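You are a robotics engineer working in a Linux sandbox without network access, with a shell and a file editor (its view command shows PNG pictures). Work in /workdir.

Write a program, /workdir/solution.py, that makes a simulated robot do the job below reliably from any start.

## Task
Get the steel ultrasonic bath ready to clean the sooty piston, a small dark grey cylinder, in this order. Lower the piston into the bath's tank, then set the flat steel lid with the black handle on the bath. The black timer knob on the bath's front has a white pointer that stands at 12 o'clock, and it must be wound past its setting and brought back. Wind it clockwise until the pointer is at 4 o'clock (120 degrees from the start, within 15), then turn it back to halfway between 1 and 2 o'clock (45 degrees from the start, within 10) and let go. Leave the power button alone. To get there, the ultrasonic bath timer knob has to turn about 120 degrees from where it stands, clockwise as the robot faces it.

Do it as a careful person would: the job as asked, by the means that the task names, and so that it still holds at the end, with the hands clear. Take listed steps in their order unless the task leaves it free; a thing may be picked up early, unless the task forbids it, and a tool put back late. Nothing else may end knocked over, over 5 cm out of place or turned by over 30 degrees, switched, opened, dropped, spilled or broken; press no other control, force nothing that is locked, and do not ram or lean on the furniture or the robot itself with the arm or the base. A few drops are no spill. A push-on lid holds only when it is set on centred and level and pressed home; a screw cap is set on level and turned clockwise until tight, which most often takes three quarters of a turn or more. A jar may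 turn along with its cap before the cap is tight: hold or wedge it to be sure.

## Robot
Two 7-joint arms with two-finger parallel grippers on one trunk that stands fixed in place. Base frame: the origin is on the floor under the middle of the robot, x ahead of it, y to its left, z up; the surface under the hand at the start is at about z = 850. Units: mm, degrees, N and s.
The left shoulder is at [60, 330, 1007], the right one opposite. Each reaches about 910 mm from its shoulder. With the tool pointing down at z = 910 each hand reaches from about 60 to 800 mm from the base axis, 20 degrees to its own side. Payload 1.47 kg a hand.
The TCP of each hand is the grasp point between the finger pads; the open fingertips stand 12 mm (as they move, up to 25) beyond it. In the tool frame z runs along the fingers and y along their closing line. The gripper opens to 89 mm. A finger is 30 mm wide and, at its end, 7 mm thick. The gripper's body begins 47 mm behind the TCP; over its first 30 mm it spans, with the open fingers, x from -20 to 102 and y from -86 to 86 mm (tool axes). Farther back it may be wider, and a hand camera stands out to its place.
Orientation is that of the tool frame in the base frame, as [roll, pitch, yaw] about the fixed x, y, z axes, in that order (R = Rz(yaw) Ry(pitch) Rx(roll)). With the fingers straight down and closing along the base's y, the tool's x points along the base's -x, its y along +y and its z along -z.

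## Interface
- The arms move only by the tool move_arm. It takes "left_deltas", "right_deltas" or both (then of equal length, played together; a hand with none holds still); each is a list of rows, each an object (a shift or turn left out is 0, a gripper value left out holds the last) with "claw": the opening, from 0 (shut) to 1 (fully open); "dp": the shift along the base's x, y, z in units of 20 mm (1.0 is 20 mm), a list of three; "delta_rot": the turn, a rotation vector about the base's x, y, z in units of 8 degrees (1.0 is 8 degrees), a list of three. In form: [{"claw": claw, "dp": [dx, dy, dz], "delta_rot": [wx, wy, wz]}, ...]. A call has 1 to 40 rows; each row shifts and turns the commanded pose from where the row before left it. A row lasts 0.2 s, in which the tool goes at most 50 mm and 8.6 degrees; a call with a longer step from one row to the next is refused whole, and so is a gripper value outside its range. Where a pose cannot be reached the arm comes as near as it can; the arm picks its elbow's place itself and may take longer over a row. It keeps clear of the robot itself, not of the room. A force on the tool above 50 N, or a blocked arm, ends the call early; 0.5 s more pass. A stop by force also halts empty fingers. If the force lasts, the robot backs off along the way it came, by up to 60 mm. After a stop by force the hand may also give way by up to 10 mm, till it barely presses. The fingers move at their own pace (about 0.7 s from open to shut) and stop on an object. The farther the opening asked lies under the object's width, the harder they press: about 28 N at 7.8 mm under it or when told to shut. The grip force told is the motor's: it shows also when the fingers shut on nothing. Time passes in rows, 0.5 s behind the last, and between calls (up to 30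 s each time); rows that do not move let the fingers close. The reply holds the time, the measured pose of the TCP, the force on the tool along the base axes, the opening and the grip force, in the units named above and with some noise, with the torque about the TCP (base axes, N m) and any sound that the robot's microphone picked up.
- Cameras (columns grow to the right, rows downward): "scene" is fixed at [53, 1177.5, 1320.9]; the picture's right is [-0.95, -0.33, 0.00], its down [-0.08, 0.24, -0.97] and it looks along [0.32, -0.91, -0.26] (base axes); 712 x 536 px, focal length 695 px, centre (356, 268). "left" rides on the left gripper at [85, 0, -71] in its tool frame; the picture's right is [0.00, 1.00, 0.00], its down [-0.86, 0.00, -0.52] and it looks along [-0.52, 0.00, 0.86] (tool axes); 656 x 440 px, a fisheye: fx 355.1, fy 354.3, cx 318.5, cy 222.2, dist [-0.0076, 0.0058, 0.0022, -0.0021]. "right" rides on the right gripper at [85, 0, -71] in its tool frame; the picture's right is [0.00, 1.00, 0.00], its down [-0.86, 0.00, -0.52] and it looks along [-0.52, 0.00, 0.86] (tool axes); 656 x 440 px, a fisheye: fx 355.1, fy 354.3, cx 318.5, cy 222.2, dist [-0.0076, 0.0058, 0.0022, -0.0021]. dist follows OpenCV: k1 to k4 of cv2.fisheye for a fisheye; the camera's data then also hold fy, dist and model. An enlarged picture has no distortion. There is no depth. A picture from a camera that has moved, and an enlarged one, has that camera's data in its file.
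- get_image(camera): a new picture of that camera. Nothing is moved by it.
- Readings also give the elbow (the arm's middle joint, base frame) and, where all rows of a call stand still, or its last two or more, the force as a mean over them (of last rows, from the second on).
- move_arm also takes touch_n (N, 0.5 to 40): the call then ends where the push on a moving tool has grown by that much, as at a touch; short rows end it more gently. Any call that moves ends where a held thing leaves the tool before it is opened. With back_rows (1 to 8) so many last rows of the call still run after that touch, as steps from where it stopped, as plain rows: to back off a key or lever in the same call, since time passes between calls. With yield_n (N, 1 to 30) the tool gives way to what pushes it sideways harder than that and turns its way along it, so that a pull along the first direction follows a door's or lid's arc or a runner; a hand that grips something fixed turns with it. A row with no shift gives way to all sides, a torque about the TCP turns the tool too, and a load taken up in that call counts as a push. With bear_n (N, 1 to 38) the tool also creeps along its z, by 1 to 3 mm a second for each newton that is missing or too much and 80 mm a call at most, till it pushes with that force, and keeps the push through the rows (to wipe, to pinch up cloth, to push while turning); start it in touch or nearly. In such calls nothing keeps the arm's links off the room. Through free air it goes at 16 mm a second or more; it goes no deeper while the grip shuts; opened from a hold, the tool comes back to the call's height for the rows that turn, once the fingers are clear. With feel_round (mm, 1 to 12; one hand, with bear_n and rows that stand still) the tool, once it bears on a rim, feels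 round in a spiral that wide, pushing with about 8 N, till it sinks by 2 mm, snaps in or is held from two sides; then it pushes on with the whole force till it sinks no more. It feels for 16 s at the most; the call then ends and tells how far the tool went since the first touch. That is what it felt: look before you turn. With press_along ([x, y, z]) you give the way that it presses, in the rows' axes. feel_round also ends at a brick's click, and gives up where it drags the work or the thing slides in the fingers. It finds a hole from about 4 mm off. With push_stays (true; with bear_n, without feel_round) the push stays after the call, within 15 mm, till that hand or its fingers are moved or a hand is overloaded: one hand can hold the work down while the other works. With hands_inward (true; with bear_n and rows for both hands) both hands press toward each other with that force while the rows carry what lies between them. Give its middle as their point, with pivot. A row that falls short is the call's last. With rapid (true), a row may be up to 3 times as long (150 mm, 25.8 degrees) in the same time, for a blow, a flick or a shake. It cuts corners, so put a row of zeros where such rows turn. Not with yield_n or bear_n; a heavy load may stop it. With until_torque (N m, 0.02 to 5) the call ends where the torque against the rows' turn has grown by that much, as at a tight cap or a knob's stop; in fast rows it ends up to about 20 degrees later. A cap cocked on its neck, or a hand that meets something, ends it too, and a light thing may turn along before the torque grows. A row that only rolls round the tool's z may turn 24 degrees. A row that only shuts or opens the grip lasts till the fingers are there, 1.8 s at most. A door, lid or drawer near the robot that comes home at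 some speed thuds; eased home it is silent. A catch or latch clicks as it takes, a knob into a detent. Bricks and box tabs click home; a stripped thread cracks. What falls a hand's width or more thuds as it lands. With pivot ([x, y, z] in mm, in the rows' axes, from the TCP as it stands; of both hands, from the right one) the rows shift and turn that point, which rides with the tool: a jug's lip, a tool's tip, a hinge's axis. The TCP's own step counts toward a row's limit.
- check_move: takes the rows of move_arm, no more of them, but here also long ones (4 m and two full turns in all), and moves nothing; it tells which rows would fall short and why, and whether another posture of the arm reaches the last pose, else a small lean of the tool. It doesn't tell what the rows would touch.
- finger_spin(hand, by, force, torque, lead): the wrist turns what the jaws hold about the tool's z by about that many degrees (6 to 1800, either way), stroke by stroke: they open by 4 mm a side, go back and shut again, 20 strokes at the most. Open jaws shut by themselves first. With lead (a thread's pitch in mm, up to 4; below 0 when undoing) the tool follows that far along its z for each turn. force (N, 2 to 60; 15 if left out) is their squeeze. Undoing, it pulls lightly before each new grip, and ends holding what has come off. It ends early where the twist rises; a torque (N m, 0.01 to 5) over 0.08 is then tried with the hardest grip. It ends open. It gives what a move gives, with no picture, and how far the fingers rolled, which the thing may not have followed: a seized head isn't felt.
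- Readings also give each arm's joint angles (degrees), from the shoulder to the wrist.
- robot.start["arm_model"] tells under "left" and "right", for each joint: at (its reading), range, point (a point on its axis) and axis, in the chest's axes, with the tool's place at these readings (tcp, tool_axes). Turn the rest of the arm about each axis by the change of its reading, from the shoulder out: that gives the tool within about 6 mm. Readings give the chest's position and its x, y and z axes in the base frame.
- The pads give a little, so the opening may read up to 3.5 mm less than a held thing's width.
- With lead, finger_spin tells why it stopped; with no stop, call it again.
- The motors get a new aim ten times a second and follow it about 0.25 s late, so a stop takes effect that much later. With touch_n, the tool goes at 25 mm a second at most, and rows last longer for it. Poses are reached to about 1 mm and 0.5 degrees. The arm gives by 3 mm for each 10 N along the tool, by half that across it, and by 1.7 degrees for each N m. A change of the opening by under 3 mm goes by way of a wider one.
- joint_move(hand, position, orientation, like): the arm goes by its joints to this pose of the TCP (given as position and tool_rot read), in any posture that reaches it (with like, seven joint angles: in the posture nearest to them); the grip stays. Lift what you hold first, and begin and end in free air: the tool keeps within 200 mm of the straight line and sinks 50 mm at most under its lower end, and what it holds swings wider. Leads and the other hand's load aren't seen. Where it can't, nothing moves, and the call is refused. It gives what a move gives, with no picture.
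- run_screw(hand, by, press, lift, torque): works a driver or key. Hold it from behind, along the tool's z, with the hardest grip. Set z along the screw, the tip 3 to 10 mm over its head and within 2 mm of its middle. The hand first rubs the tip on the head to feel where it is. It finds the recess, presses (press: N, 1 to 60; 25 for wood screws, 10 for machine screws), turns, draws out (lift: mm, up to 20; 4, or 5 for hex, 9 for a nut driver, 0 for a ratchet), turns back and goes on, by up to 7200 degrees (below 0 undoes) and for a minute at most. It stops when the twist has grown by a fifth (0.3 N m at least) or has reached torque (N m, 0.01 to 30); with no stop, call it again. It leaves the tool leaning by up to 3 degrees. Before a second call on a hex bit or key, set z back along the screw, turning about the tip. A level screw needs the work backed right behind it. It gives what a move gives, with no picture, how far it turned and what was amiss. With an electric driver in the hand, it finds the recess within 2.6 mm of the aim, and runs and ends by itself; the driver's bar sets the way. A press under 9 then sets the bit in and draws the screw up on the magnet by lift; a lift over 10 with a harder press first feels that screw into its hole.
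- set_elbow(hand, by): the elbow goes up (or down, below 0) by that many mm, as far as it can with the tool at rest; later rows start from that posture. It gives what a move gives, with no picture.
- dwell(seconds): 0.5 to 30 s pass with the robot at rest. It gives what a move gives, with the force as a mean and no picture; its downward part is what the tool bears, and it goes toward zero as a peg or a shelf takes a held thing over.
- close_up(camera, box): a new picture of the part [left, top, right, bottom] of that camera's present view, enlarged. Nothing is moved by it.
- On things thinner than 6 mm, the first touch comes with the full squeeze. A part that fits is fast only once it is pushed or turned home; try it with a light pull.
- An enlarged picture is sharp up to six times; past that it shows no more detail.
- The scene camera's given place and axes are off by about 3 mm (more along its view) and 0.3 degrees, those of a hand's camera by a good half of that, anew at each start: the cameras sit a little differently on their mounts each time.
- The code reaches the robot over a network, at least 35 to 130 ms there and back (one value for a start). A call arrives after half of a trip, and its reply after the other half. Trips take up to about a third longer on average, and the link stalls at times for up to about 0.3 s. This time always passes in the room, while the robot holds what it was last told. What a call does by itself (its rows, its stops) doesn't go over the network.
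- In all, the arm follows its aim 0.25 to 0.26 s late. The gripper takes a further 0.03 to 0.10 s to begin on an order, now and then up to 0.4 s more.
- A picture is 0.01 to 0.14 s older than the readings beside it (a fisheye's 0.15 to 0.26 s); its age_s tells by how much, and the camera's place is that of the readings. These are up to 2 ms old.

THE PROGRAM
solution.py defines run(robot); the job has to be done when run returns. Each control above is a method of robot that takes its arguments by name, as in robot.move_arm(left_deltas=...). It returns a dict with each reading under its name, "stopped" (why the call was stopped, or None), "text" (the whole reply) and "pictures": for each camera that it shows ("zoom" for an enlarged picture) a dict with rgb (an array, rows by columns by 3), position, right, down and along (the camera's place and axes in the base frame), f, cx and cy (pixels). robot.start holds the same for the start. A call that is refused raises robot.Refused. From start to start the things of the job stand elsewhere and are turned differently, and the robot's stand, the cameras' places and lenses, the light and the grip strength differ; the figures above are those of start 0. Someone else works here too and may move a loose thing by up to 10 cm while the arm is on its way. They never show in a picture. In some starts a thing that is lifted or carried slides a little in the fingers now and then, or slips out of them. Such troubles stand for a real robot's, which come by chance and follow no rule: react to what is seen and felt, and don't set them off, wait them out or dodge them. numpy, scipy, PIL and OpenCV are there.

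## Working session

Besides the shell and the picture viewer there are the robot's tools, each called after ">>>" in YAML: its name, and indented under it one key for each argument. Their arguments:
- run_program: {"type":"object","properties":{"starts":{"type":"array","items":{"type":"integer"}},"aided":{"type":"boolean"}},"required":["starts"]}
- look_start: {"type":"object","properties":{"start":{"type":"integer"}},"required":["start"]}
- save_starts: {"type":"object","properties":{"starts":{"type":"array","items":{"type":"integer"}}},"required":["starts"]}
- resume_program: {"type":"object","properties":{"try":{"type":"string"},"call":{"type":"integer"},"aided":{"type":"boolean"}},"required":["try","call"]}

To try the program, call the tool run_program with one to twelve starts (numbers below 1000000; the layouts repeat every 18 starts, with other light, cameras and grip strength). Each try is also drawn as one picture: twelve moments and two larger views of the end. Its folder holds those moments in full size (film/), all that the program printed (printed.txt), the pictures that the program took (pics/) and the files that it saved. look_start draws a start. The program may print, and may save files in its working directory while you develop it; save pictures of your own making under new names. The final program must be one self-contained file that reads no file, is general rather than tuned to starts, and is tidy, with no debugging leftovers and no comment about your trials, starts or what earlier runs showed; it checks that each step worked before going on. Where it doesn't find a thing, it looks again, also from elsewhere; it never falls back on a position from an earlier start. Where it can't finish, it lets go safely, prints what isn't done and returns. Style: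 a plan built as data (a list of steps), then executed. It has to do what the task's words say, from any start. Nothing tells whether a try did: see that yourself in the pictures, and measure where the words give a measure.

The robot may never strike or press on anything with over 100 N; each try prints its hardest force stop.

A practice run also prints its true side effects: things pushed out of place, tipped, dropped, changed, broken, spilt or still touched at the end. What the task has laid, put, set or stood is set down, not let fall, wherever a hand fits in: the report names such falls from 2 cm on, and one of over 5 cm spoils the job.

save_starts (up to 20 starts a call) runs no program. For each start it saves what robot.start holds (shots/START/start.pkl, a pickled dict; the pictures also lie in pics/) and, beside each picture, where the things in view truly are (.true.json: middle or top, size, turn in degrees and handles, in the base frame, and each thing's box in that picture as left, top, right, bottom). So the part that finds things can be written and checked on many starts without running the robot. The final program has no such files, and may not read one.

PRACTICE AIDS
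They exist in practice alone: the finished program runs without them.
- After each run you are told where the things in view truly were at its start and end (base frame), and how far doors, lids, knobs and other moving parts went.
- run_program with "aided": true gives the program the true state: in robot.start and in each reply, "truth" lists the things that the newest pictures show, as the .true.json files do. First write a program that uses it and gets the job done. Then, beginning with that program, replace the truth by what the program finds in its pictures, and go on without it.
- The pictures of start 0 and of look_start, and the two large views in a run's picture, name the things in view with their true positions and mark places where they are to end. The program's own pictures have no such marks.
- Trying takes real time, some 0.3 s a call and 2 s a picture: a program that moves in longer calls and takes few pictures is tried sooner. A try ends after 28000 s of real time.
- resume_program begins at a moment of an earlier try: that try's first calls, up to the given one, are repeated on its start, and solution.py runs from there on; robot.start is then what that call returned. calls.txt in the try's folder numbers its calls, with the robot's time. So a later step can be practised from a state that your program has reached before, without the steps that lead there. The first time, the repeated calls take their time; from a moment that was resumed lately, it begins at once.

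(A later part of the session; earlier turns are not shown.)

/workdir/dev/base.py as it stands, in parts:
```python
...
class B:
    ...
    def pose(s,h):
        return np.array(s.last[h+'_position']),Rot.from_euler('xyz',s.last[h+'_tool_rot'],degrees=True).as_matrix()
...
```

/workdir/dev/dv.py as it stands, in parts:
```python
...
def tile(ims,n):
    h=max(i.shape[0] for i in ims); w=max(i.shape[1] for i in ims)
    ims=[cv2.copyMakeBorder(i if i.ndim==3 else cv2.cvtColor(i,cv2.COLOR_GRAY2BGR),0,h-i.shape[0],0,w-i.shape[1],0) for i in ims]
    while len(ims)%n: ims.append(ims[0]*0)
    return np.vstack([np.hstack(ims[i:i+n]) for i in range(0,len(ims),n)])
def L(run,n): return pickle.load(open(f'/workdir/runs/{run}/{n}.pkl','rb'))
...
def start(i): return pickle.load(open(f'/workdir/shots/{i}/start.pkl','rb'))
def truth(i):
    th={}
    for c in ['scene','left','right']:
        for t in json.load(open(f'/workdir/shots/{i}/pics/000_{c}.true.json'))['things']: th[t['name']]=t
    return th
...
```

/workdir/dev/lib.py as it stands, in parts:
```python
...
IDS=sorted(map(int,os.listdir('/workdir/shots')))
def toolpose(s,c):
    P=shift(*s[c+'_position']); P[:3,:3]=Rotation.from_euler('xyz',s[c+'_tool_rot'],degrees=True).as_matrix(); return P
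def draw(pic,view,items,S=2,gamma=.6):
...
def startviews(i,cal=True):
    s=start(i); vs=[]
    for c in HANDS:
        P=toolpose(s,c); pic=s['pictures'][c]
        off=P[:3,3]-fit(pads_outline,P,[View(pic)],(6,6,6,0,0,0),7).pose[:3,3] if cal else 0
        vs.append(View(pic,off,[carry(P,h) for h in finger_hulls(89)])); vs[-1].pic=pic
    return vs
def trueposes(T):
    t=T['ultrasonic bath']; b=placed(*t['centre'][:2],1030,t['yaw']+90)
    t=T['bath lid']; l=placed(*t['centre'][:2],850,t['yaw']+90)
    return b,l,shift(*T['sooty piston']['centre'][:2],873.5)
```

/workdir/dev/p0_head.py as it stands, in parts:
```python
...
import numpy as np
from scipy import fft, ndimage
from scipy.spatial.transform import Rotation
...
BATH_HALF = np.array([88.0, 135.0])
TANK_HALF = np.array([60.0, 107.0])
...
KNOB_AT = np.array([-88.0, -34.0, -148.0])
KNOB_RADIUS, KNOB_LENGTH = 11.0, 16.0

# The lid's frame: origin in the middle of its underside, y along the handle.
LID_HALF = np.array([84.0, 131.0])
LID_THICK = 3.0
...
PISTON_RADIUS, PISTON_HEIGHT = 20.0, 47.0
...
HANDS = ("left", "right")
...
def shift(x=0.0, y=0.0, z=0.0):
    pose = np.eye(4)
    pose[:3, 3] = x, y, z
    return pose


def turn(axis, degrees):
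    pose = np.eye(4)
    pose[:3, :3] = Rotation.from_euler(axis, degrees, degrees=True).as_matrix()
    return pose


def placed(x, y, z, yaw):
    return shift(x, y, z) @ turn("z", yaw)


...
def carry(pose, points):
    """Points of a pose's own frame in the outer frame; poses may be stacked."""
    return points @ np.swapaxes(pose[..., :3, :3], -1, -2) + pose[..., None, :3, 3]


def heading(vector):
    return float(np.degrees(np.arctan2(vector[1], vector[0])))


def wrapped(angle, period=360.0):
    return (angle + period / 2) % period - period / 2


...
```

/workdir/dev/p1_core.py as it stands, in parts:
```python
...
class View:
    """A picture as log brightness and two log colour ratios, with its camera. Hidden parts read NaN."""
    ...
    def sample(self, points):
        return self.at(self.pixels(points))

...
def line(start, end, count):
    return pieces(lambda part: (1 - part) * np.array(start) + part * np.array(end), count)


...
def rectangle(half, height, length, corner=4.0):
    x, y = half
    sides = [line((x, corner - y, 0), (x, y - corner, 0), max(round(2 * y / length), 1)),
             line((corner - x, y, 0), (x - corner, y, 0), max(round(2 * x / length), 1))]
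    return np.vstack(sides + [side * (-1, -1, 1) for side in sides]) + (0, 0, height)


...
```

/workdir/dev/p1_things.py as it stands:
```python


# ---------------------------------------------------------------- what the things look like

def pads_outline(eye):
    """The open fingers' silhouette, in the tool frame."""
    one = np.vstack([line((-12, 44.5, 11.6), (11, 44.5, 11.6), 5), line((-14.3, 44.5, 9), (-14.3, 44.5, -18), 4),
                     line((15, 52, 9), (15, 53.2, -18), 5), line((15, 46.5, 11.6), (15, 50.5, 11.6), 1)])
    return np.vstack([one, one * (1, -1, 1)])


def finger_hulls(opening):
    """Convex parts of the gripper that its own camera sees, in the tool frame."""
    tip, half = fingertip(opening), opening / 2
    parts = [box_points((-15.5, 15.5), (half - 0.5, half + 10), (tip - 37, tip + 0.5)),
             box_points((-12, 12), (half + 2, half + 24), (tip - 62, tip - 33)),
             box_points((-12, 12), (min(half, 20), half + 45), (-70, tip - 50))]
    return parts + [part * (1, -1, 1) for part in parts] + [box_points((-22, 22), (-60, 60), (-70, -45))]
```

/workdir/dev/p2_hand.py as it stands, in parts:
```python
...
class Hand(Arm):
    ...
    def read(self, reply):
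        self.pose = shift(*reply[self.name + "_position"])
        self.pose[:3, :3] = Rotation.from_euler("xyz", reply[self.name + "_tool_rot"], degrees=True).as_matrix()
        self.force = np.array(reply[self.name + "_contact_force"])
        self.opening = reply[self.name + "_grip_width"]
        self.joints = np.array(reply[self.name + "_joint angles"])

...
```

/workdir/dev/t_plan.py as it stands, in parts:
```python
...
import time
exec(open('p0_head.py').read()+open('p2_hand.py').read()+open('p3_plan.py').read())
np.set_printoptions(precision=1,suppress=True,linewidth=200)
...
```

View /workdir/pics/m2.png

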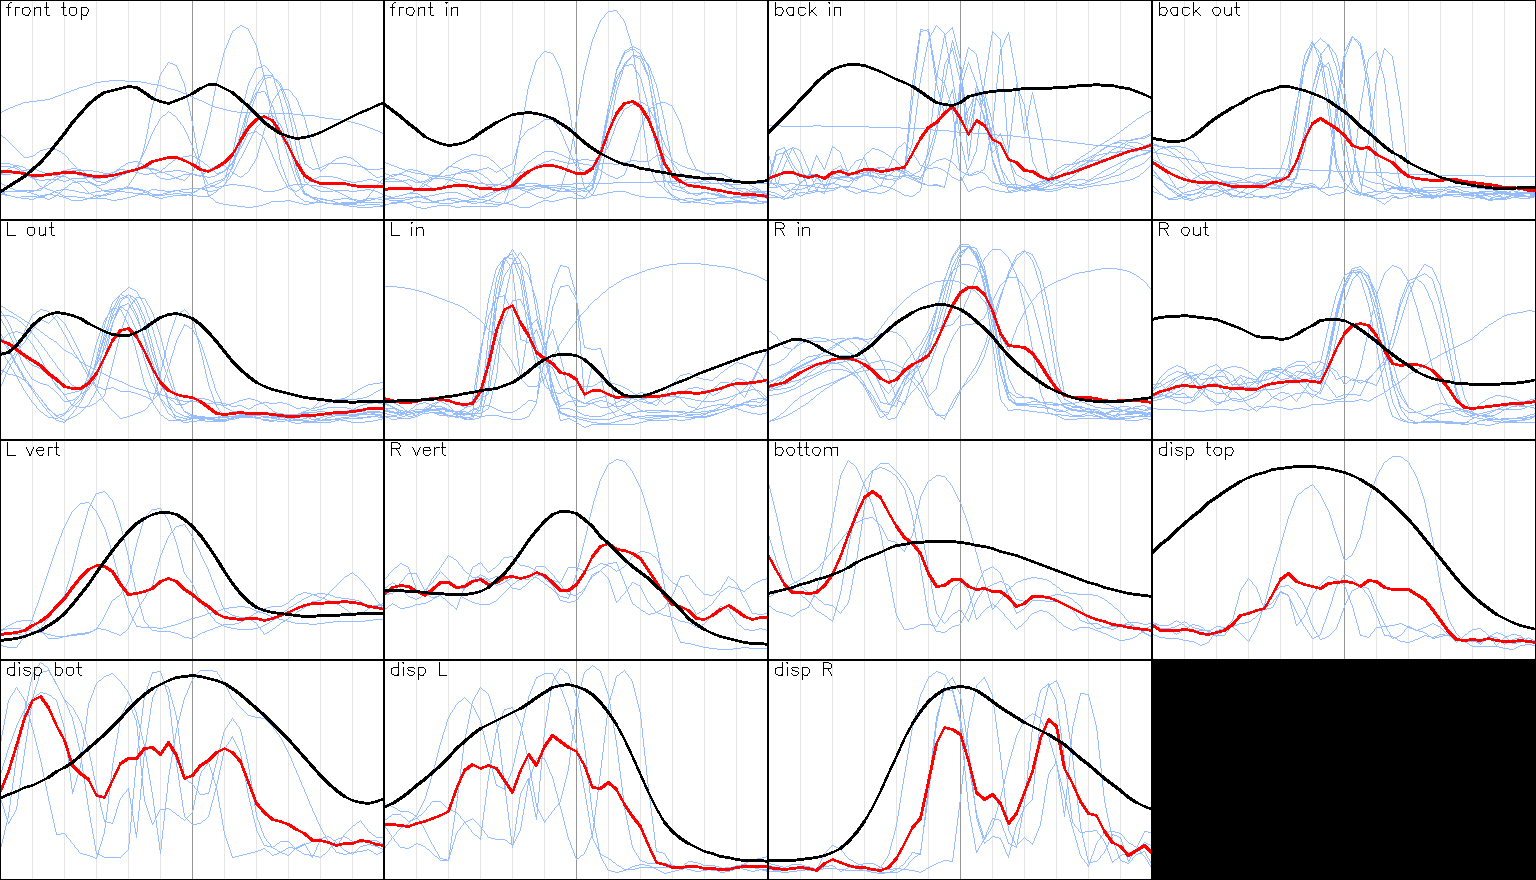

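```bash
cd /workdir/dev; cat >> p1_things.py <<'E'


def cylinder_outline(eye, radius, low, high, count):
    """The silhouette of a cylinder round the z axis."""
    aside, toward = np.hypot(eye[0], eye[1]), heading(eye)
    if aside <= radius:
        return arc(radius, np.clip(eye[2], low, high), count)
    half = np.degrees(np.arccos(radius / aside))
    parts = []
    for height, faces_eye in ((low, eye[2] < low), (high, eye[2] > high)):
        first, last = (half, 360 - half) if faces_eye else (-half, half)
        parts.append(arc(radius, height, round(count * (last - first) / 360), toward + first, toward + last))
    flank = round(count * (high - low) / (2 * np.pi * radius) * aside / np.linalg.norm(eye))
    for side in (toward - half, toward + half):
        parts.append(carry(turn("z", side), line((radius, 0, low), (radius, 0, high), flank)))
    return np.vstack(parts)


def piston_outline(eye):
    return cylinder_outline(eye, PISTON_RADIUS, -PISTON_HEIGHT / 2, PISTON_HEIGHT / 2, 16)


def lid_outline(eye):
    return rectangle(LID_HALF, LID_THICK - 1, 22)


def rim_outline(eye):
    return np.vstack([rectangle(BATH_HALF - 1.5, -2.5, 25, 8), rectangle(TANK_HALF - 1, -2.5, 25)])


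def bath_outline(eye):
    if eye[0] > -BATH_HALF[0] - 60:
        return rim_outline(eye)
    front, side = -BATH_HALF[0], BATH_HALF[1] - 1.5
    display = carry(shift(*DISPLAY_AT) @ turn("y", 90), rectangle(DISPLAY_HALF, 0, 10, 1))
    corners = [line((front, y, -10), (front, y, -160), 6) for y in (-side, side)]
    return np.vstack([rim_outline(eye), display, *corners])


def tone(views, pose, points):
    """The median tones at points of a thing, in each view that shows some of them."""
    samples = [view.sample(carry(pose, points.reshape(-1, 3))) for view in views]
    samples = [sample[np.isfinite(sample[:, 0])] for sample in samples]
    return np.array([np.median(sample, 0) if len(sample) else [np.nan] * 3 for sample in samples])


def contrast(views, pose, inner, outer):
    """By how much the tones at one set of points exceed those at another; zero where that isn't seen."""
    steps = tone(views, pose, inner) - tone(views, pose, outer)
    steps = steps[np.isfinite(steps[:, 0])]
    return steps.mean(0) if len(steps) else np.zeros(3)


def candidates(edges, height, views, middle, reach, yaws, count, cell=4.0):
    """Level poses near a middle at which the views' edges look most like a flat outline."""
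    rim = int(np.abs(edges[..., :2]).max() * 1.5 / cell) + 2
    xs, ys = (at + cell * np.arange(-int(far / cell) - rim, int(far / cell) + rim + 1) for at, far in zip(middle, reach))
    grid = np.stack(np.meshgrid(xs, ys, [height + edges[..., 2].mean()], indexing="ij"), -1)[:, :, 0]
    field = np.zeros(grid.shape[:2], np.complex64)
    for view in views:
        along_x, along_y = np.nan_to_num(np.gradient(view.sample(grid), axis=(0, 1)))
        squares = (along_x + 1j * along_y) ** 2
        field += (ndimage.gaussian_filter(squares.sum(-1), 0.8)
                  / (ndimage.gaussian_filter(np.abs(squares).sum(-1), 0.8) + 0.004))
    field, scores = np.dstack([field.real, field.imag]), []
    for yaw in yaws:
        points = carry(turn("z", yaw), edges)[..., :2]
        normals = np.gradient(points, axis=1) @ (1j, -1)
        pattern = np.zeros((2 * rim + 1,) * 2, np.complex64)
        np.add.at(pattern, tuple(np.round(points / cell + rim).astype(int).T), (normals / np.abs(normals)).T ** 2)
        scores.append(cv2.matchTemplate(field, np.dstack([pattern.real, pattern.imag]), cv2.TM_CCORR))
    best, which = np.max(scores, 0), np.argmax(scores, 0)
    peaks = np.argwhere(best == ndimage.maximum_filter(best, 5))
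    peaks = peaks[np.argsort(-best[tuple(peaks.T)])[:count]]
    return [placed(xs[i + rim], ys[j + rim], height, yaws[which[i, j]]) for i, j in peaks]
E
python - <<'E'
s=open('p0_head.py').read()
s=s.replace("KNOB_RADIUS, KNOB_LENGTH = 11.0, 16.0\n","KNOB_RADIUS, KNOB_LENGTH = 11.0, 16.0\nDISPLAY_AT, DISPLAY_HALF = np.array([-88.0, 46.5, -150.0]), np.array([12.5, 30.0])\nBUTTON_AT = np.array([-91.0, -95.0, -154.0])\n").replace("from scipy import fft, ndimage","from scipy import ndimage")
open('p0_head.py','w').write(s)
E
cat > t5.py <<'E'
from lib import *
import time,sys
what=sys.argv[1]
def face(at,half): return carry(shift(*at)@turn('y',90),rectangle(half,0,10,0))
for i in IDS:
    b,l,p=trueposes(truth(i)); vs=startviews(i); t=time.time()
    if what=='bath':
        C=candidates(rim_outline(0),1030,vs,(500,0),(450,900),np.arange(-90,90,3),6); t1=time.time()-t
        C=[c@turn('z',180*(c[:2,0]@c[:2,3]<0)) for c in C]
        F=[fit(bath_outline,c,vs,(10,10,0,0,0,3)) for c in C]; tr=b
        X=[(contrast(vs,f.pose,face(DISPLAY_AT,(7,24)),face(DISPLAY_AT+(0,0,35),(7,24)))[0],contrast(vs,f.pose,face(BUTTON_AT,(2,2)),face(BUTTON_AT+(0,0,35),(7,14)))[0]) for f in F]
    if what=='lid':
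        C=candidates(lid_outline(0),850,vs,(500,0),(450,900),np.arange(-90,90,3),6); t1=time.time()-t
        F=[fit(lid_outline,c,vs,(8,8,0,0,0,3)) for c in C]; tr=l
        X=[(contrast(vs,f.pose,line((0,-30,26.5),(0,30,26.5),3),rectangle((30,55),3,20))[0],contrast(vs,f.pose,rectangle(LID_HALF-15,3,20),rectangle(LID_HALF+15,0,20))[1]) for f in F]
    if what=='piston':
        C=candidates(arc(20,23.5,12),873.5,vs,(500,0),(450,900),[0],25,3.); t1=time.time()-t
        F=[fit(piston_outline,c,vs,(8,8,0,0,0,0),4) for c in C]; tr=p
        X=[contrast(vs,f.pose,arc(10,15,6),arc(55,-23,8)) for f in F]
    e=[np.linalg.norm(f.pose[:2,3]-tr[:2,3]) for f in F]; k=int(np.argmin(e)); bad=sorted([j for j in range(len(F)) if e[j]>12],key=lambda j:-F[j].match)
    d=np.linalg.inv(tr)@F[k].pose
    print(i,'%.1f %.1f'%(t1,time.time()-t),'rank',k,d[:2,3],'%.1f m %.2f s %.2f'%(wrapped(heading(d[:,0]),180),F[k].match,F[k].seen),np.array(X[k]),'| bad',*['%.2f %.2f %s %.0f;'%(F[j].match,F[j].seen,np.array(X[j]),e[j]) for j in bad[:2]])
E
python t5.py bath
```

```text
0 1.4 1.9 rank 0 [-0.67 -2.78] -0.6 m 0.83 s 0.81 [-1.16  0.73] | bad 0.32 0.84 [0.04 0.01] 396; 0.31 0.90 [-0.01  0.02] 34;
1 1.2 1.7 rank 0 [-0.95 -0.55] -0.0 m 0.84 s 0.91 [-1.26  0.77] | bad 0.53 1.00 [-0.64 -0.07] 26; 0.25 0.94 [0.09 0.01] 149;
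2 1.2 1.9 rank 0 [-1.35 -0.03] 0.8 m 0.83 s 0.74 [-1.05  0.8 ] | bad 0.46 0.82 [-0.98 -0.04] 23; 0.39 0.58 [-0.02  0.08] 65;
3 1.6 2.3 rank 0 [-0.4  0.4] 0.7 m 0.85 s 0.64 [-1.39  0.68] | bad 0.34 1.00 [ 0.11 -0.1 ] 451; 0.33 0.85 [ 0.74 -0.26] 268;
4 1.3 1.7 rank 4 [ 1.29 -2.04] 0.3 m 0.83 s 0.47 [-1.36  0.72] | bad 0.33 0.63 [0.01 0.15] 253; 0.24 1.00 [ 0.16 -0.04] 434;
5 1.1 1.5 rank 0 [-2.48 -4.3 ] -0.5 m 0.79 s 0.56 [-1.19  0.6 ] | bad 0.27 0.71 [0.2  0.02] 277; 0.25 0.77 [ 0.   -0.06] 291;
6 1.1 1.6 rank 0 [-0.89 -0.04] -0.1 m 0.83 s 0.86 [-1.11  0.59] | bad 0.36 0.64 [ 0.32 -0.  ] 67; 0.29 1.00 [-0.02 -0.09] 148;
7 1.1 1.7 rank 0 [ 1.33 -3.99] -0.4 m 0.79 s 0.94 [-1.18  0.69] | bad 0.43 0.97 [-0.21 -0.23] 64; 0.30 0.71 [ 0.09 -0.28] 257;
8 1.1 1.6 rank 0 [-0.53 -1.52] -0.1 m 0.85 s 0.86 [-1.32  0.59] | bad 0.34 0.74 [0.09 0.19] 199; 0.30 0.74 [ 0.34 -0.02] 70;
9 1.1 1.5 rank 0 [-0.07 -2.54] -1.8 m 0.84 s 0.82 [-1.28  0.55] | bad 0.50 0.87 [-0.8  -0.08] 25; 0.38 0.63 [0.4  0.05] 568;
10 1.1 1.5 rank 0 [-0.53 -1.36] -0.4 m 0.88 s 0.84 [-1.44  0.72] | bad 0.32 0.90 [ 0.07 -0.15] 263; 0.28 0.93 [-0.3  -0.21] 289;
11 1.1 1.6 rank 0 [-3.15 -1.69] 0.3 m 0.80 s 1.00 [-0.93  0.71] | bad 0.45 0.81 [-0.11 -0.66] 67; 0.44 0.87 [-0.15  0.1 ] 63;
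12 1.1 1.5 rank 1 [-1.81 -2.33] -1.6 m 0.81 s 0.48 [-1.39  0.53] | bad 0.31 0.81 [ 0.07 -0.02] 151; 0.25 0.80 [-0.06 -0.05] 155;
13 1.1 1.5 rank 0 [-0.46 -2.5 ] -1.0 m 0.85 s 1.00 [-1.41  0.71] | bad 0.46 0.91 [-0.09  0.22] 63; 0.33 1.00 [-0.02 -0.  ] 78;
14 1.2 1.6 rank 0 [-0.94 -0.6 ] -0.5 m 0.89 s 0.80 [-1.32  0.59] | bad 0.46 0.70 [0.07 0.22] 150; 0.32 1.00 [0.17 0.06] 442;
15 1.1 1.5 rank 0 [1.42 0.51] 0.7 m 0.86 s 0.71 [-1.34  0.67] | bad 0.41 0.72 [-0.2   0.18] 69; 0.36 0.71 [ 0.05 -0.06] 75;
16 1.1 1.5 rank 0 [ 0.78 -2.07] 0.0 m 0.87 s 0.98 [-1.31  0.7 ] | bad 0.27 1.00 [-0.01 -0.07] 396; 0.27 0.74 [0.1  0.07] 268;
17 1.2 1.6 rank 0 [-0.96 -3.11] -1.5 m 0.76 s 0.70 [-1.39  0.57] | bad 0.31 0.77 [0.09 0.05] 163; 0.27 0.97 [0.78 0.48] 245;
18 1.1 1.6 rank 0 [-1.37 -0.74] 0.2 m 0.80 s 1.00 [-0.99  0.8 ] | bad 0.46 0.82 [-0.09  0.15] 64; 0.34 1.00 [ 0.19 -0.11] 247;
19 1.1 1.6 rank 0 [ 1.24 -2.02] 0.3 m 0.82 s 0.92 [-1.26  0.76] | bad 0.48 0.93 [-0.77 -0.11] 25; 0.47 0.61 [0.02 0.11] 68;
20 1.1 1.6 rank 0 [-2.32 -1.63] -0.8 m 0.78 s 1.00 [-1.23  0.65] | bad 0.43 0.76 [-0.1  -0.68] 66; 0.29 1.00 [-0.01  0.09] 251;
21 1.1 1.4 rank 1 [-1.46 -0.48] 0.1 m 0.77 s 0.47 [-1.28  0.69] | bad 0.38 1.00 [-0.01 -0.3 ] 229; 0.32 0.87 [ 0.02 -0.48] 251;
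22 1.2 1.6 rank 1 [-0.4  -1.58] -1.5 m 0.75 s 0.62 [-1.52  0.57] | bad 0.38 0.78 [-0.    0.26] 150; 0.33 0.79 [-0.01 -0.38] 238;
23 1.1 1.5 rank 2 [-3.18 -2.91] 0.1 m 0.81 s 0.47 [-1.19  0.71] | bad 0.27 1.00 [-0.1  -0.22] 549; 0.27 1.00 [0.24 0.01] 276;
24 1.1 1.5 rank 0 [-0.03 -1.21] -0.2 m 0.81 s 0.86 [-1.01  0.54] | bad 0.40 0.66 [ 0.41 -0.  ] 68; 0.26 1.00 [-0.01 -0.08] 149;
25 1.1 1.4 rank 0 [ 0.77 -1.54] 0.3 m 0.83 s 0.72 [-1.32  0.78] | bad 0.67 0.40 [0. 0.] 571; 0.36 1.00 [0.26 0.07] 266;
26 1.1 1.5 rank 0 [-0.85 -1.08] -0.4 m 0.89 s 0.86 [-1.37  0.6 ] | bad 0.39 0.74 [ 0.32 -0.01] 66; 0.37 0.74 [0.14 0.34] 198;
27 1.1 1.4 rank 0 [ 1.09 -1.69] 0.1 m 0.82 s 0.68 [-1.42  0.79] | bad 0.65 0.43 [-0.18  0.22] 75; 0.28 1.00 [0.23 0.02] 263;
28 1.1 1.4 rank 0 [-2.03  0.52] 1.2 m 0.86 s 0.76 [-1.43  0.74] | bad 0.34 0.84 [0.2 0.1] 332; 0.28 0.90 [-0.23 -0.32] 681;
29 1.0 1.4 rank 0 [1.51 1.57] 0.7 m 0.83 s 0.70 [-1.23  0.73] | bad 0.41 0.55 [0.02 0.23] 69; 0.27 0.76 [0.29 0.03] 552;
30 1.1 1.5 rank 0 [-0.37 -2.13] -0.9 m 0.77 s 0.86 [-1.35  0.63] | bad 0.41 0.61 [ 0.01 -0.09] 145; 0.34 0.84 [-0.01 -0.  ] 68;
31 1.0 1.5 rank 0 [-1.49  2.07] 0.1 m 0.80 s 1.00 [-1.36  0.7 ] | bad 0.51 1.00 [-0.53 -0.07] 30; 0.33 0.79 [ 0.37 -0.04] 551;
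32 1.0 1.4 rank 0 [ 0.75 -1.15] -0.3 m 0.83 s 0.76 [-1.44  0.58] | bad 0.41 0.70 [0.42 0.14] 148; 0.28 0.87 [ 0.25 -0.01] 68;
33 1.0 1.5 rank 0 [-0.3  -1.57] 0.4 m 0.84 s 0.92 [-1.19  0.73] | bad 0.52 0.77 [-0.13  0.13] 65; 0.42 0.77 [0.19 0.04] 144;
34 1.0 1.4 rank 0 [-0.38 -3.16] -0.3 m 0.82 s 0.80 [-1.51  0.65] | bad 0.39 0.91 [-0.39 -0.11] 37; 0.35 1.00 [0.05 0.09] 262;
35 1.1 1.4 rank 0 [ 1.19 -2.46] -2.0 m 0.80 s 0.76 [-1.37  0.54] | bad 0.56 0.69 [-1.2  -0.06] 23; 0.40 0.53 [0. 0.] 601;
46 1.0 1.4 rank 0 [-1.06 -1.72] -1.2 m 0.85 s 0.96 [-1.44  0.71] | bad 0.45 0.87 [-0.07  0.23] 71; 0.37 0.81 [0.13 0.05] 218;
64 1.2 1.6 rank 0 [-1.4  -2.89] -1.2 m 0.87 s 1.00 [-1.51  0.64] | bad 0.33 0.94 [ 0.   -0.03] 650; 0.32 0.94 [0.01 0.04] 662;
```

```bash
cd /workdir/dev; python t5.py lid; python t5.py piston
```

```text
0 1.1 1.4 rank 0 [2.38 1.28] -0.3 m 0.98 s 1.00 [-0.45 -0.33] | bad 0.55 0.90 [ 0.01 -0.04] 822; 0.55 1.00 [-0.11 -0.3 ] 49;
1 1.0 1.3 rank 0 [0.05 0.2 ] 0.1 m 0.99 s 0.90 [-0.28 -0.28] | bad 0.54 0.93 [-0.09  0.14] 168; 0.52 0.88 [ 0.03 -0.06] 681;
2 1.0 1.3 rank 0 [0.53 0.52] -0.5 m 0.98 s 0.95 [-0.4  -0.29] | bad 0.51 1.00 [-0.02 -0.25] 88; 0.49 0.85 [-0.02 -0.  ] 777;
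3 1.0 1.3 rank 0 [ 0.42 -2.38] -0.5 m 0.97 s 1.00 [-0.57 -0.24] | bad 0.63 1.00 [-0.  -0.2] 43; 0.52 1.00 [-0.   -0.06] 371;
4 1.1 1.3 rank 0 [-1.83 -1.6 ] -0.1 m 0.96 s 1.00 [-0.36 -0.3 ] | bad 0.61 1.00 [-0.01 -0.02] 356; 0.58 1.00 [-0.09 -0.25] 40;
5 1.0 1.2 rank 0 [ 0.81 -2.83] -0.7 m 0.97 s 1.00 [-0.31 -0.3 ] | bad 0.52 0.88 [0.   0.12] 167; 0.52 1.00 [-0.35 -0.01] 84;
6 1.1 1.3 rank 0 [1.35 0.6 ] -0.4 m 0.96 s 1.00 [-0.56 -0.36] | bad 0.57 1.00 [ 0.07 -0.22] 75; 0.44 1.00 [ 0.   -0.08] 588;
7 1.1 1.3 rank 0 [3.1  1.56] -0.3 m 0.97 s 1.00 [-0.26 -0.28] | bad 0.57 1.00 [-0.05 -0.18] 59; 0.47 1.00 [-0.01 -0.18] 102;
8 1.1 1.3 rank 0 [1.45 0.99] 0.2 m 0.98 s 1.00 [-0.6  -0.42] | bad 0.63 0.95 [-0.01 -0.29] 94; 0.61 0.93 [-0.14 -0.11] 726;
9 1.1 1.3 rank 0 [-0.93  1.5 ] 0.2 m 1.00 s 1.00 [-0.33 -0.33] | bad 0.53 1.00 [ 0.1  -0.27] 90; 0.50 1.00 [ 0.05 -0.27] 67;
10 1.1 1.3 rank 3 [0.7 0.1] -0.4 m 0.95 s 0.40 [ 0.   -0.36] | bad 0.60 0.80 [-0.   -0.23] 514; 0.49 1.00 [-0.04 -0.06] 815;
11 1.0 1.3 rank 0 [ 2.32 -0.72] 0.6 m 1.00 s 1.00 [-0.43 -0.41] | bad 0.53 0.88 [-0.15  0.01] 1181; 0.50 1.00 [ 0.06 -0.05] 723;
12 1.1 1.4 rank 0 [-0.31  1.38] 0.2 m 1.00 s 1.00 [-0.39 -0.35] | bad 0.50 1.00 [ 0.04 -0.05] 638; 0.50 1.00 [ 0.01 -0.1 ] 332;
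13 1.1 1.4 rank 0 [0.72 1.68] -0.3 m 1.00 s 1.00 [-0.61 -0.34] | bad 0.55 1.00 [-0.04  0.27] 832; 0.54 1.00 [ 0.01 -0.03] 497;
14 1.1 1.4 rank 0 [-0.26 -0.37] -0.2 m 0.96 s 1.00 [-0.4  -0.26] | bad 0.68 1.00 [ 0.02 -0.22] 46; 0.59 1.00 [-0.29 -0.24] 34;
15 1.1 1.3 rank 0 [-0.28  0.47] -0.3 m 1.00 s 0.82 [-0.75 -0.36] | bad 0.62 0.90 [ 0.01 -0.  ] 642; 0.61 1.00 [ 0.02 -0.  ] 636;
16 1.1 1.4 rank 0 [1.39 0.78] -0.2 m 1.00 s 1.00 [-0.49 -0.33] | bad 0.57 1.00 [-0.06 -0.27] 64; 0.55 1.00 [-0.03 -0.33] 61;
17 1.1 1.4 rank 0 [ 0.15 -0.11] 0.3 m 0.99 s 1.00 [-0.43 -0.28] | bad 0.53 1.00 [0.05 0.3 ] 389; 0.52 1.00 [ 0.01 -0.01] 374;
18 1.1 1.4 rank 0 [-1.51 -0.34] 0.2 m 0.99 s 1.00 [-0.41 -0.36] | bad 0.54 1.00 [-0.02 -0.34] 61; 0.52 1.00 [-0.18 -0.33] 52;
19 1.1 1.3 rank 0 [0.56 1.26] 0.1 m 0.98 s 1.00 [-0.33 -0.29] | bad 0.68 1.00 [-0.09 -0.23] 30; 0.55 1.00 [-0.01 -0.26] 46;
20 1.1 1.3 rank 0 [0.53 1.23] -0.3 m 0.99 s 1.00 [-0.41 -0.28] | bad 0.55 1.00 [0.05 0.32] 978; 0.52 1.00 [-0.   -0.03] 655;
21 1.0 1.3 rank 0 [ 0.6  -4.08] -0.6 m 0.95 s 1.00 [-0.51 -0.24] | bad 0.64 1.00 [ 0.02 -0.01] 326; 0.62 1.00 [ 0.   -0.22] 45;
22 1.1 1.3 rank 0 [-0.43 -0.22] 0.2 m 0.95 s 1.00 [-0.54 -0.27] | bad 0.57 1.00 [0.02 0.36] 432; 0.57 1.00 [-0.01 -0.21] 65;
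23 1.0 1.2 rank 0 [-1.64 -1.9 ] -0.2 m 0.97 s 1.00 [-0.36 -0.31] | bad 0.50 1.00 [0.01 0.17] 1314; 0.50 1.00 [ 0.07 -0.05] 959;
24 1.1 1.4 rank 0 [-0.99 -0.85] -0.9 m 0.97 s 1.00 [-0.61 -0.38] | bad 0.59 0.90 [ 0.17 -0.24] 76; 0.56 0.85 [-0.1  -0.08] 750;
25 1.0 1.3 rank 0 [0.51 4.95] -0.6 m 1.00 s 1.00 [-0.24 -0.27] | bad 0.79 0.47 [ 1.14 -0.07] 428; 0.57 1.00 [ 0.   -0.23] 68;
26 1.1 1.3 rank 0 [ 0.34 -1.73] 0.2 m 1.00 s 1.00 [-0.44 -0.39] | bad 0.62 1.00 [-0.02 -0.3 ] 100; 0.54 1.00 [-0.01 -0.12] 620;
27 1.0 1.3 rank 0 [0.63 0.54] 0.2 m 1.00 s 1.00 [-0.26 -0.34] | bad 0.50 1.00 [ 0.05 -0.32] 66; 0.48 1.00 [ 0.01 -0.33] 65;
28 1.0 1.3 rank 0 [-0.61  0.76] -0.2 m 1.00 s 0.80 [-0.52 -0.35] | bad 0.62 1.00 [-0.   -0.33] 66; 0.59 0.93 [-0.17 -0.33] 39;
29 1.0 1.3 rank 0 [-1.41 -1.15] 0.4 m 1.00 s 1.00 [-0.45 -0.42] | bad 0.50 1.00 [-0.   -0.38] 110; 0.47 0.90 [-0.05  0.12] 659;
30 1.1 1.3 rank 0 [-1.14  0.26] 0.2 m 1.00 s 1.00 [-0.38 -0.33] | bad 0.59 1.00 [-0.    0.37] 464; 0.54 0.95 [ 0.04 -0.05] 640;
31 1.0 1.3 rank 0 [-1.92  0.27] -0.1 m 1.00 s 1.00 [-0.46 -0.35] | bad 0.60 0.80 [ 0.03 -0.03] 624; 0.52 1.00 [ 0.   -0.32] 65;
32 1.1 1.4 rank 0 [0.67 0.01] -0.1 m 0.94 s 1.00 [-0.47 -0.26] | bad 0.64 1.00 [-0.32 -0.25] 34; 0.56 1.00 [-0.11 -0.24] 42;
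33 1.1 1.4 rank 0 [0.92 0.84] -0.1 m 0.97 s 1.00 [-0.69 -0.34] | bad 0.58 1.00 [-0.5  -0.25] 43; 0.54 0.97 [-0.03 -0.26] 68;
34 1.1 1.4 rank 0 [ 0.16 -1.21] -0.2 m 1.00 s 1.00 [-0.55 -0.36] | bad 0.56 1.00 [ 0.07 -0.31] 66; 0.54 1.00 [-0.05 -0.37] 56;
35 1.0 1.3 rank 0 [0.7  3.56] 0.5 m 0.98 s 1.00 [-0.39 -0.28] | bad 0.54 1.00 [ 0.02 -0.25] 73; 0.51 1.00 [-0.03  0.31] 336;
46 1.1 1.3 rank 0 [0.49 1.71] -0.4 m 0.99 s 0.72 [-0.42 -0.36] | bad 0.59 0.85 [-0.09 -0.34] 38; 0.54 0.88 [-0.06 -0.32] 52;
64 1.1 1.4 rank 0 [ 0.14 -0.02] 0.1 m 1.00 s 0.93 [-0.46 -0.37] | bad 0.60 1.00 [-0.12  0.1 ] 777; 0.54 1.00 [ 0.09 -0.05] 763;
0 0.2 0.8 rank 0 [-0.04  1.45] 0.0 m 0.87 s 1.00 [-0.37 -0.36  0.03] | bad 0.63 1.00 [ 0.15 -0.28  0.13] 854; 0.60 1.00 [ 0.52 -0.87  0.3 ] 976;
1 0.2 0.8 rank 0 [-0.04  0.94] 0.0 m 0.92 s 1.00 [-0.27 -0.29  0.03] | bad 0.69 1.00 [ 0.08 -0.32  0.16] 1001; 0.55 1.00 [-0.54  0.01  0.01] 243;
2 0.3 1.2 rank 0 [0.04 0.17] 0.0 m 0.91 s 1.00 [-0.45 -0.35  0.04] | bad 0.68 1.00 [ 0.15 -0.34  0.15] 861; 0.64 1.00 [0.3  0.7  0.18] 562;
3 0.2 0.8 rank 0 [-2.16  0.29] 0.0 m 0.82 s 1.00 [-0.72 -0.31  0.04] | bad 0.63 1.00 [0.05 0.75 0.13] 412; 0.54 1.00 [-0.98 -0.38  0.02] 199;
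4 0.2 0.8 rank 0 [-1.68 -1.32] 0.0 m 0.83 s 1.00 [-0.73 -0.32  0.03] | bad 0.53 1.00 [-0.    0.    0.01] 425; 0.53 1.00 [-1.01 -0.28  0.01] 222;
5 0.2 0.8 rank 0 [-1.57 -0.45] 0.0 m 0.89 s 1.00 [-0.59 -0.3   0.03] | bad 0.60 1.00 [-0.83 -0.34  0.01] 157; 0.59 1.00 [ 0.04  0.92 -0.02] 359;
6 0.2 0.9 rank 0 [1.19 0.39] 0.0 m 0.89 s 1.00 [-0.5  -0.34  0.03] | bad 0.72 1.00 [ 0.05 -0.28  0.14] 789; 0.66 1.00 [ 0.63 -0.34 -0.01] 666;
7 0.2 0.8 rank 0 [0.   0.47] 0.0 m 0.84 s 1.00 [-0.6  -0.33  0.04] | bad 0.70 1.00 [ 0.18 -0.32  0.15] 1035; 0.66 1.00 [ 0.1   1.11 -0.01] 402;
8 0.2 0.8 rank 1 [-0.86 -1.87] 0.0 m 0.94 s 1.00 [-0.44 -0.41  0.04] | bad 0.67 1.00 [0.12 0.44 0.18] 636; 0.64 1.00 [ 0.09 -0.34  0.16] 770;
9 0.3 0.9 rank 0 [0.13 1.12] 0.0 m 0.85 s 1.00 [-0.54 -0.33  0.02] | bad 0.55 1.00 [-0.93 -0.4   0.02] 265; 0.53 1.00 [-0.17  0.68  0.1 ] 578;
10 0.2 0.8 rank 0 [-1.15  0.68] 0.0 m 0.88 s 1.00 [-0.54 -0.39  0.03] | bad 0.59 1.00 [-0.98 -0.41  0.01] 228; 0.50 1.00 [ 0.01 -0.56  0.49] 228;
11 0.2 0.8 rank 16 [-2.31 -0.23] 0.0 m 0.88 s 1.00 [-0.51 -0.35  0.03] | bad 0.63 1.00 [ 0.65 -0.3   0.13] 888; 0.62 0.88 [ 0.12 -0.31  0.16] 893;
12 0.2 0.9 rank 0 [-2.36  2.47] 0.0 m 0.83 s 1.00 [-0.73 -0.34  0.04] | bad 0.81 1.00 [0.49 1.15 0.38] 477; 0.53 1.00 [-0.18 -0.08  0.01] 103;
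13 0.2 0.8 rank 0 [-0.03  2.17] 0.0 m 0.89 s 1.00 [-0.39 -0.34  0.02] | bad 0.68 1.00 [ 0.13 -0.28  0.13] 937; 0.56 1.00 [ 0.49 -0.12  0.02] 859;
14 0.2 1.0 rank 0 [-0.87  1.1 ] 0.0 m 0.85 s 1.00 [-0.65 -0.28  0.03] | bad 0.62 1.00 [ 0.05 -0.34  0.15] 672; 0.58 1.00 [ 0.   -0.18  0.07] 550;
15 0.2 0.9 rank 0 [0.45 0.66] 0.0 m 0.90 s 1.00 [-0.7  -0.35  0.03] | bad 0.78 1.00 [0.55 1.3  0.46] 419; 0.74 1.00 [ 0.12 -0.34  0.17] 880;
16 0.2 0.8 rank 0 [-0.5   0.23] 0.0 m 0.90 s 1.00 [-0.64 -0.33  0.03] | bad 0.59 1.00 [-0.92 -0.36  0.02] 148; 0.51 1.00 [ 0.01 -0.03  0.02] 279;
17 0.2 0.8 rank 0 [-1.41  1.1 ] 0.0 m 0.89 s 1.00 [-0.69 -0.35  0.04] | bad 0.59 1.00 [ 0.4  -0.84 -0.08] 738; 0.57 1.00 [-0.02 -0.03  0.01] 159;
18 0.2 0.9 rank 0 [-0.72  0.58] 0.0 m 0.83 s 1.00 [-0.37 -0.33  0.03] | bad 0.76 1.00 [ 0.13 -0.31  0.13] 853; 0.65 1.00 [0.46 0.72 0.18] 599;
19 0.2 0.8 rank 0 [-0.06  0.81] 0.0 m 0.88 s 1.00 [-0.35 -0.29  0.04] | bad 0.69 1.00 [0.27 0.16 0.01] 472; 0.66 1.00 [ 0.13 -0.31  0.17] 1003;
20 0.2 0.8 rank 1 [-0.07  0.01] 0.0 m 0.85 s 1.00 [-0.61 -0.33  0.03] | bad 0.68 1.00 [ 0.15 -0.33  0.16] 860; 0.67 1.00 [-0.31 -0.47  0.01] 519;
21 0.2 0.8 rank 0 [-2.55  1.  ] 0.0 m 0.86 s 1.00 [-0.71 -0.32  0.03] | bad 0.60 1.00 [-0.97 -0.32  0.02] 199; 0.58 1.00 [0.57 1.58 0.44] 423;
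22 0.2 0.8 rank 0 [-0.58  0.65] 0.0 m 0.86 s 1.00 [-0.74 -0.31  0.04] | bad 0.64 1.00 [-1.03 -0.23  0.05] 219; 0.56 1.00 [ 0.4  -0.59 -0.01] 656;
23 0.2 0.8 rank 0 [-1.57 -0.28] 0.0 m 0.89 s 1.00 [-0.66 -0.3   0.04] | bad 0.73 1.00 [ 0.17 -0.28  0.13] 1026; 0.68 1.00 [0.21 1.11 0.05] 338;
24 0.2 0.8 rank 0 [-0.88  2.05] 0.0 m 0.91 s 1.00 [-0.48 -0.35  0.03] | bad 0.75 1.00 [ 0.08 -0.33  0.15] 791; 0.66 1.00 [ 0.54 -0.33 -0.  ] 660;
25 0.2 0.8 rank 0 [-0.81  1.92] 0.0 m 0.87 s 1.00 [-0.63 -0.34  0.03] | bad 0.59 1.00 [-0.07  0.64  0.24] 595; 0.57 1.00 [-0.96 -0.38  0.02] 207;
26 0.2 0.8 rank 2 [-0.95  0.21] 0.0 m 0.91 s 1.00 [-0.49 -0.38  0.04] | bad 0.69 0.88 [0.5  1.38 0.35] 695; 0.65 1.00 [ 0.08 -0.35  0.16] 774;
27 0.2 0.9 rank 0 [-0.09  0.43] 0.0 m 0.94 s 1.00 [-0.45 -0.35  0.03] | bad 0.64 1.00 [ 0.08 -1.37 -0.14] 810; 0.59 1.00 [0.27 1.11 0.05] 404;
28 0.2 0.9 rank 0 [-1.72 -0.87] 0.0 m 0.89 s 1.00 [-0.68 -0.32  0.03] | bad 0.65 1.00 [0.38 0.93 0.17] 762; 0.58 1.00 [-0.97 -0.31 -0.01] 227;
29 0.2 1.0 rank 0 [1.21 2.4 ] 0.0 m 0.87 s 1.00 [-0.48 -0.35  0.03] | bad 0.63 1.00 [ 0.1  -0.27  0.15] 903; 0.53 1.00 [-0.58  0.02  0.04] 254;
30 0.3 1.0 rank 0 [-2.2   1.56] 0.0 m 0.86 s 1.00 [-0.7  -0.34  0.04] | bad 0.66 1.00 [ 0.34 -0.26 -0.01] 739; 0.61 1.00 [-0.01 -0.42  0.1 ] 332;
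31 0.2 0.8 rank 1 [-1.28  3.25] 0.0 m 0.89 s 1.00 [-0.47 -0.33  0.02] | bad 0.75 1.00 [ 0.09 -0.32  0.17] 933; 0.73 1.00 [ 0.65 -0.64  0.25] 877;
32 0.2 1.0 rank 0 [-0.14 -0.43] 0.0 m 0.79 s 1.00 [-0.69 -0.3   0.02] | bad 0.61 1.00 [ 0.25 -0.32 -0.  ] 629; 0.57 1.00 [-1.02 -0.29  0.01] 232;
33 0.2 0.9 rank 0 [-1.03  0.09] 0.0 m 0.93 s 1.00 [-0.66 -0.33  0.04] | bad 0.79 1.00 [ 0.1  -0.37  0.16] 875; 0.67 1.00 [-0.07  0.21  0.  ] 562;
34 0.2 1.0 rank 0 [-0.54 -0.98] 0.0 m 0.93 s 1.00 [-0.69 -0.34  0.04] | bad 0.63 1.00 [0.13 1.25 0.1 ] 285; 0.60 1.00 [-1.   -0.36  0.02] 148;
35 0.2 1.0 rank 0 [-0.06  1.38] 0.0 m 0.86 s 1.00 [-0.7  -0.36  0.04] | bad 0.57 1.00 [-0.33 -0.26  0.01] 324; 0.52 1.00 [-0.04 -0.08  0.01] 184;
46 0.2 1.0 rank 0 [-2.59 -0.43] 0.0 m 0.87 s 1.00 [-0.68 -0.37  0.04] | bad 0.67 1.00 [-0.85 -0.37  0.04] 225; 0.66 1.00 [ 0.22 -0.16  0.02] 485;
64 0.2 1.1 rank 0 [-1.24  0.93] 0.0 m 0.85 s 1.00 [-0.75 -0.37  0.04] | bad 0.60 1.00 [ 0.66 -0.43  0.  ] 261; 0.60 1.00 [ 0.6  -0.37  0.02] 306;
```

```bash
cd /workdir/dev; cat >> lib.py <<'E'
_cal={}
def runview(run,n):
    d=L(run,n); i=int(run.split('start')[1]); s=start(i); P=d['pose']; pic=d['pic']
    own=(pic['position']-P[:3,3])@P[:3,:3]
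    c=min(HANDS,key=lambda c:np.linalg.norm((s['pictures'][c]['position']-toolpose(s,c)[:3,3])@toolpose(s,c)[:3,:3]-own))
    if (i,c) not in _cal:
        Q=toolpose(s,c); _cal[i,c]=-(np.linalg.inv(Q)@fit(pads_outline,Q,[View(s['pictures'][c])],(6,6,6,0,0,0),7).pose)[:3,3]
    v=View(pic,P[:3,:3]@_cal[i,c],[carry(P,h) for h in finger_hulls(d['opening'])]); v.pic=pic; v.tool=P; v.truth={t['name']:t for t in d['truth']}
    return v
E
cat > t6.py <<'E'
from lib import *
ims=[]
for run in ['006_start3','006_start10']:
    i=int(run.split('start')[1]); b,l,p=trueposes(truth(i))
    for n in 'p_hover p_take p_over p_after l_hover l_take l_front l_over l_after'.split():
        v=runview(run,n); it=[]
        if n[0]=='p' and 'sooty piston' in v.truth:
            f=fit(piston_outline,shift(*v.truth['sooty piston']['centre']),[v],(6,6,0,0,0,0)); it.append((piston_outline,f.pose,(0,0,255)))
            print(run,n,f.pose[:3,3]-v.truth['sooty piston']['centre'],'%.2f %.2f'%f[1:],contrast([v],f.pose,arc(10,15,6),arc(55,-23,8)))
        if n in('p_over','p_after'):
            f=fit(bath_outline,b,[v],(8,8,0,0,0,3)); it.append((bath_outline,f.pose,(0,255,0))); d=np.linalg.inv(b)@f.pose; print('  bath',d[:2,3],'%.1f'%heading(d[:,0]),'%.2f %.2f'%f[1:])
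        if n[0]=='l':
            t=v.truth['bath lid']; q=placed(*t['centre'][:2],t['foot_top_z'][0],t['yaw']+90)
            f=fit(lid_outline,q,[v],(6,6,0,0,0,2)); it.append((lid_outline,f.pose,(0,0,255))); d=np.linalg.inv(q)@f.pose; print(run,n,d[:2,3],'%.1f'%heading(d[:,0]),'%.2f %.2f'%f[1:],t['foot_top_z'])
        ims.append(draw(v.pic,v,it,1))
cv2.imwrite('/workdir/pics/m2.png',tile(ims[:9]+[ims[k] for k in (12,15,17)],3))
E
python t6.py
```

```text
006_start3 p_hover [-0.31 -1.02  0.  ] 0.88 1.00 [-0.59 -0.34  0.03]
006_start3 p_take [ 0.44 -1.11  0.  ] 0.73 1.00 [-0.86 -0.33  0.03]
006_start3 p_over [ 1.04 -0.92  0.  ] 0.97 0.60 [-1.25  0.09 -0.02]
  bath [ 0.34 -3.84] 0.0 0.49 0.76
006_start3 p_after [-0.84 -0.8   0.  ] 0.87 1.00 [-0.5   0.03 -0.  ]
  bath [-0.01 -3.52] 0.1 0.43 0.73
006_start3 l_hover [-1.27  2.58] -0.0 0.98 0.75 [850.0, 881.0]
006_start3 l_take [-3.58 -0.97] 0.1 0.58 0.28 [850.0, 881.0]
006_start3 l_front [-1.79 -0.31] 0.6 0.45 0.33 [1059.0, 1092.0]
006_start3 l_over [-2.98 -0.44] 0.4 0.67 0.33 [1059.0, 1091.0]
006_start3 l_after [0.26 2.63] 0.1 0.91 0.75 [1030.0, 1061.0]
006_start10 p_hover [1.44 1.31 0.  ] 0.91 1.00 [-0.61 -0.41  0.03]
006_start10 p_take [2.88 1.23 0.  ] 0.58 1.00 [-0.72 -0.37  0.03]
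006_start10 p_over [1.03 2.65 0.  ] 1.00 0.55 [-1.16 -0.02 -0.01]
  bath [1.99 0.09] -0.2 0.86 0.76
006_start10 p_after [-0.26  0.78  0.  ] 0.81 1.00 [-0.46  0.   -0.  ]
  bath [ 1.29 -1.04] -0.1 0.41 0.79
006_start10 l_hover [1.95 2.  ] -0.1 1.00 0.75 [850.0, 881.0]
006_start10 l_take [ 1.38 -1.51] -0.6 0.82 0.38 [850.0, 881.0]
006_start10 l_front [ 0.11 -1.77] -0.4 0.33 0.38 [1059.0, 1091.0]
006_start10 l_over [-0.38  1.47] -0.2 0.36 0.40 [1056.0, 1088.0]
006_start10 l_after [0.35 1.67] -0.3 0.94 0.75 [1030.0, 1061.0]
```

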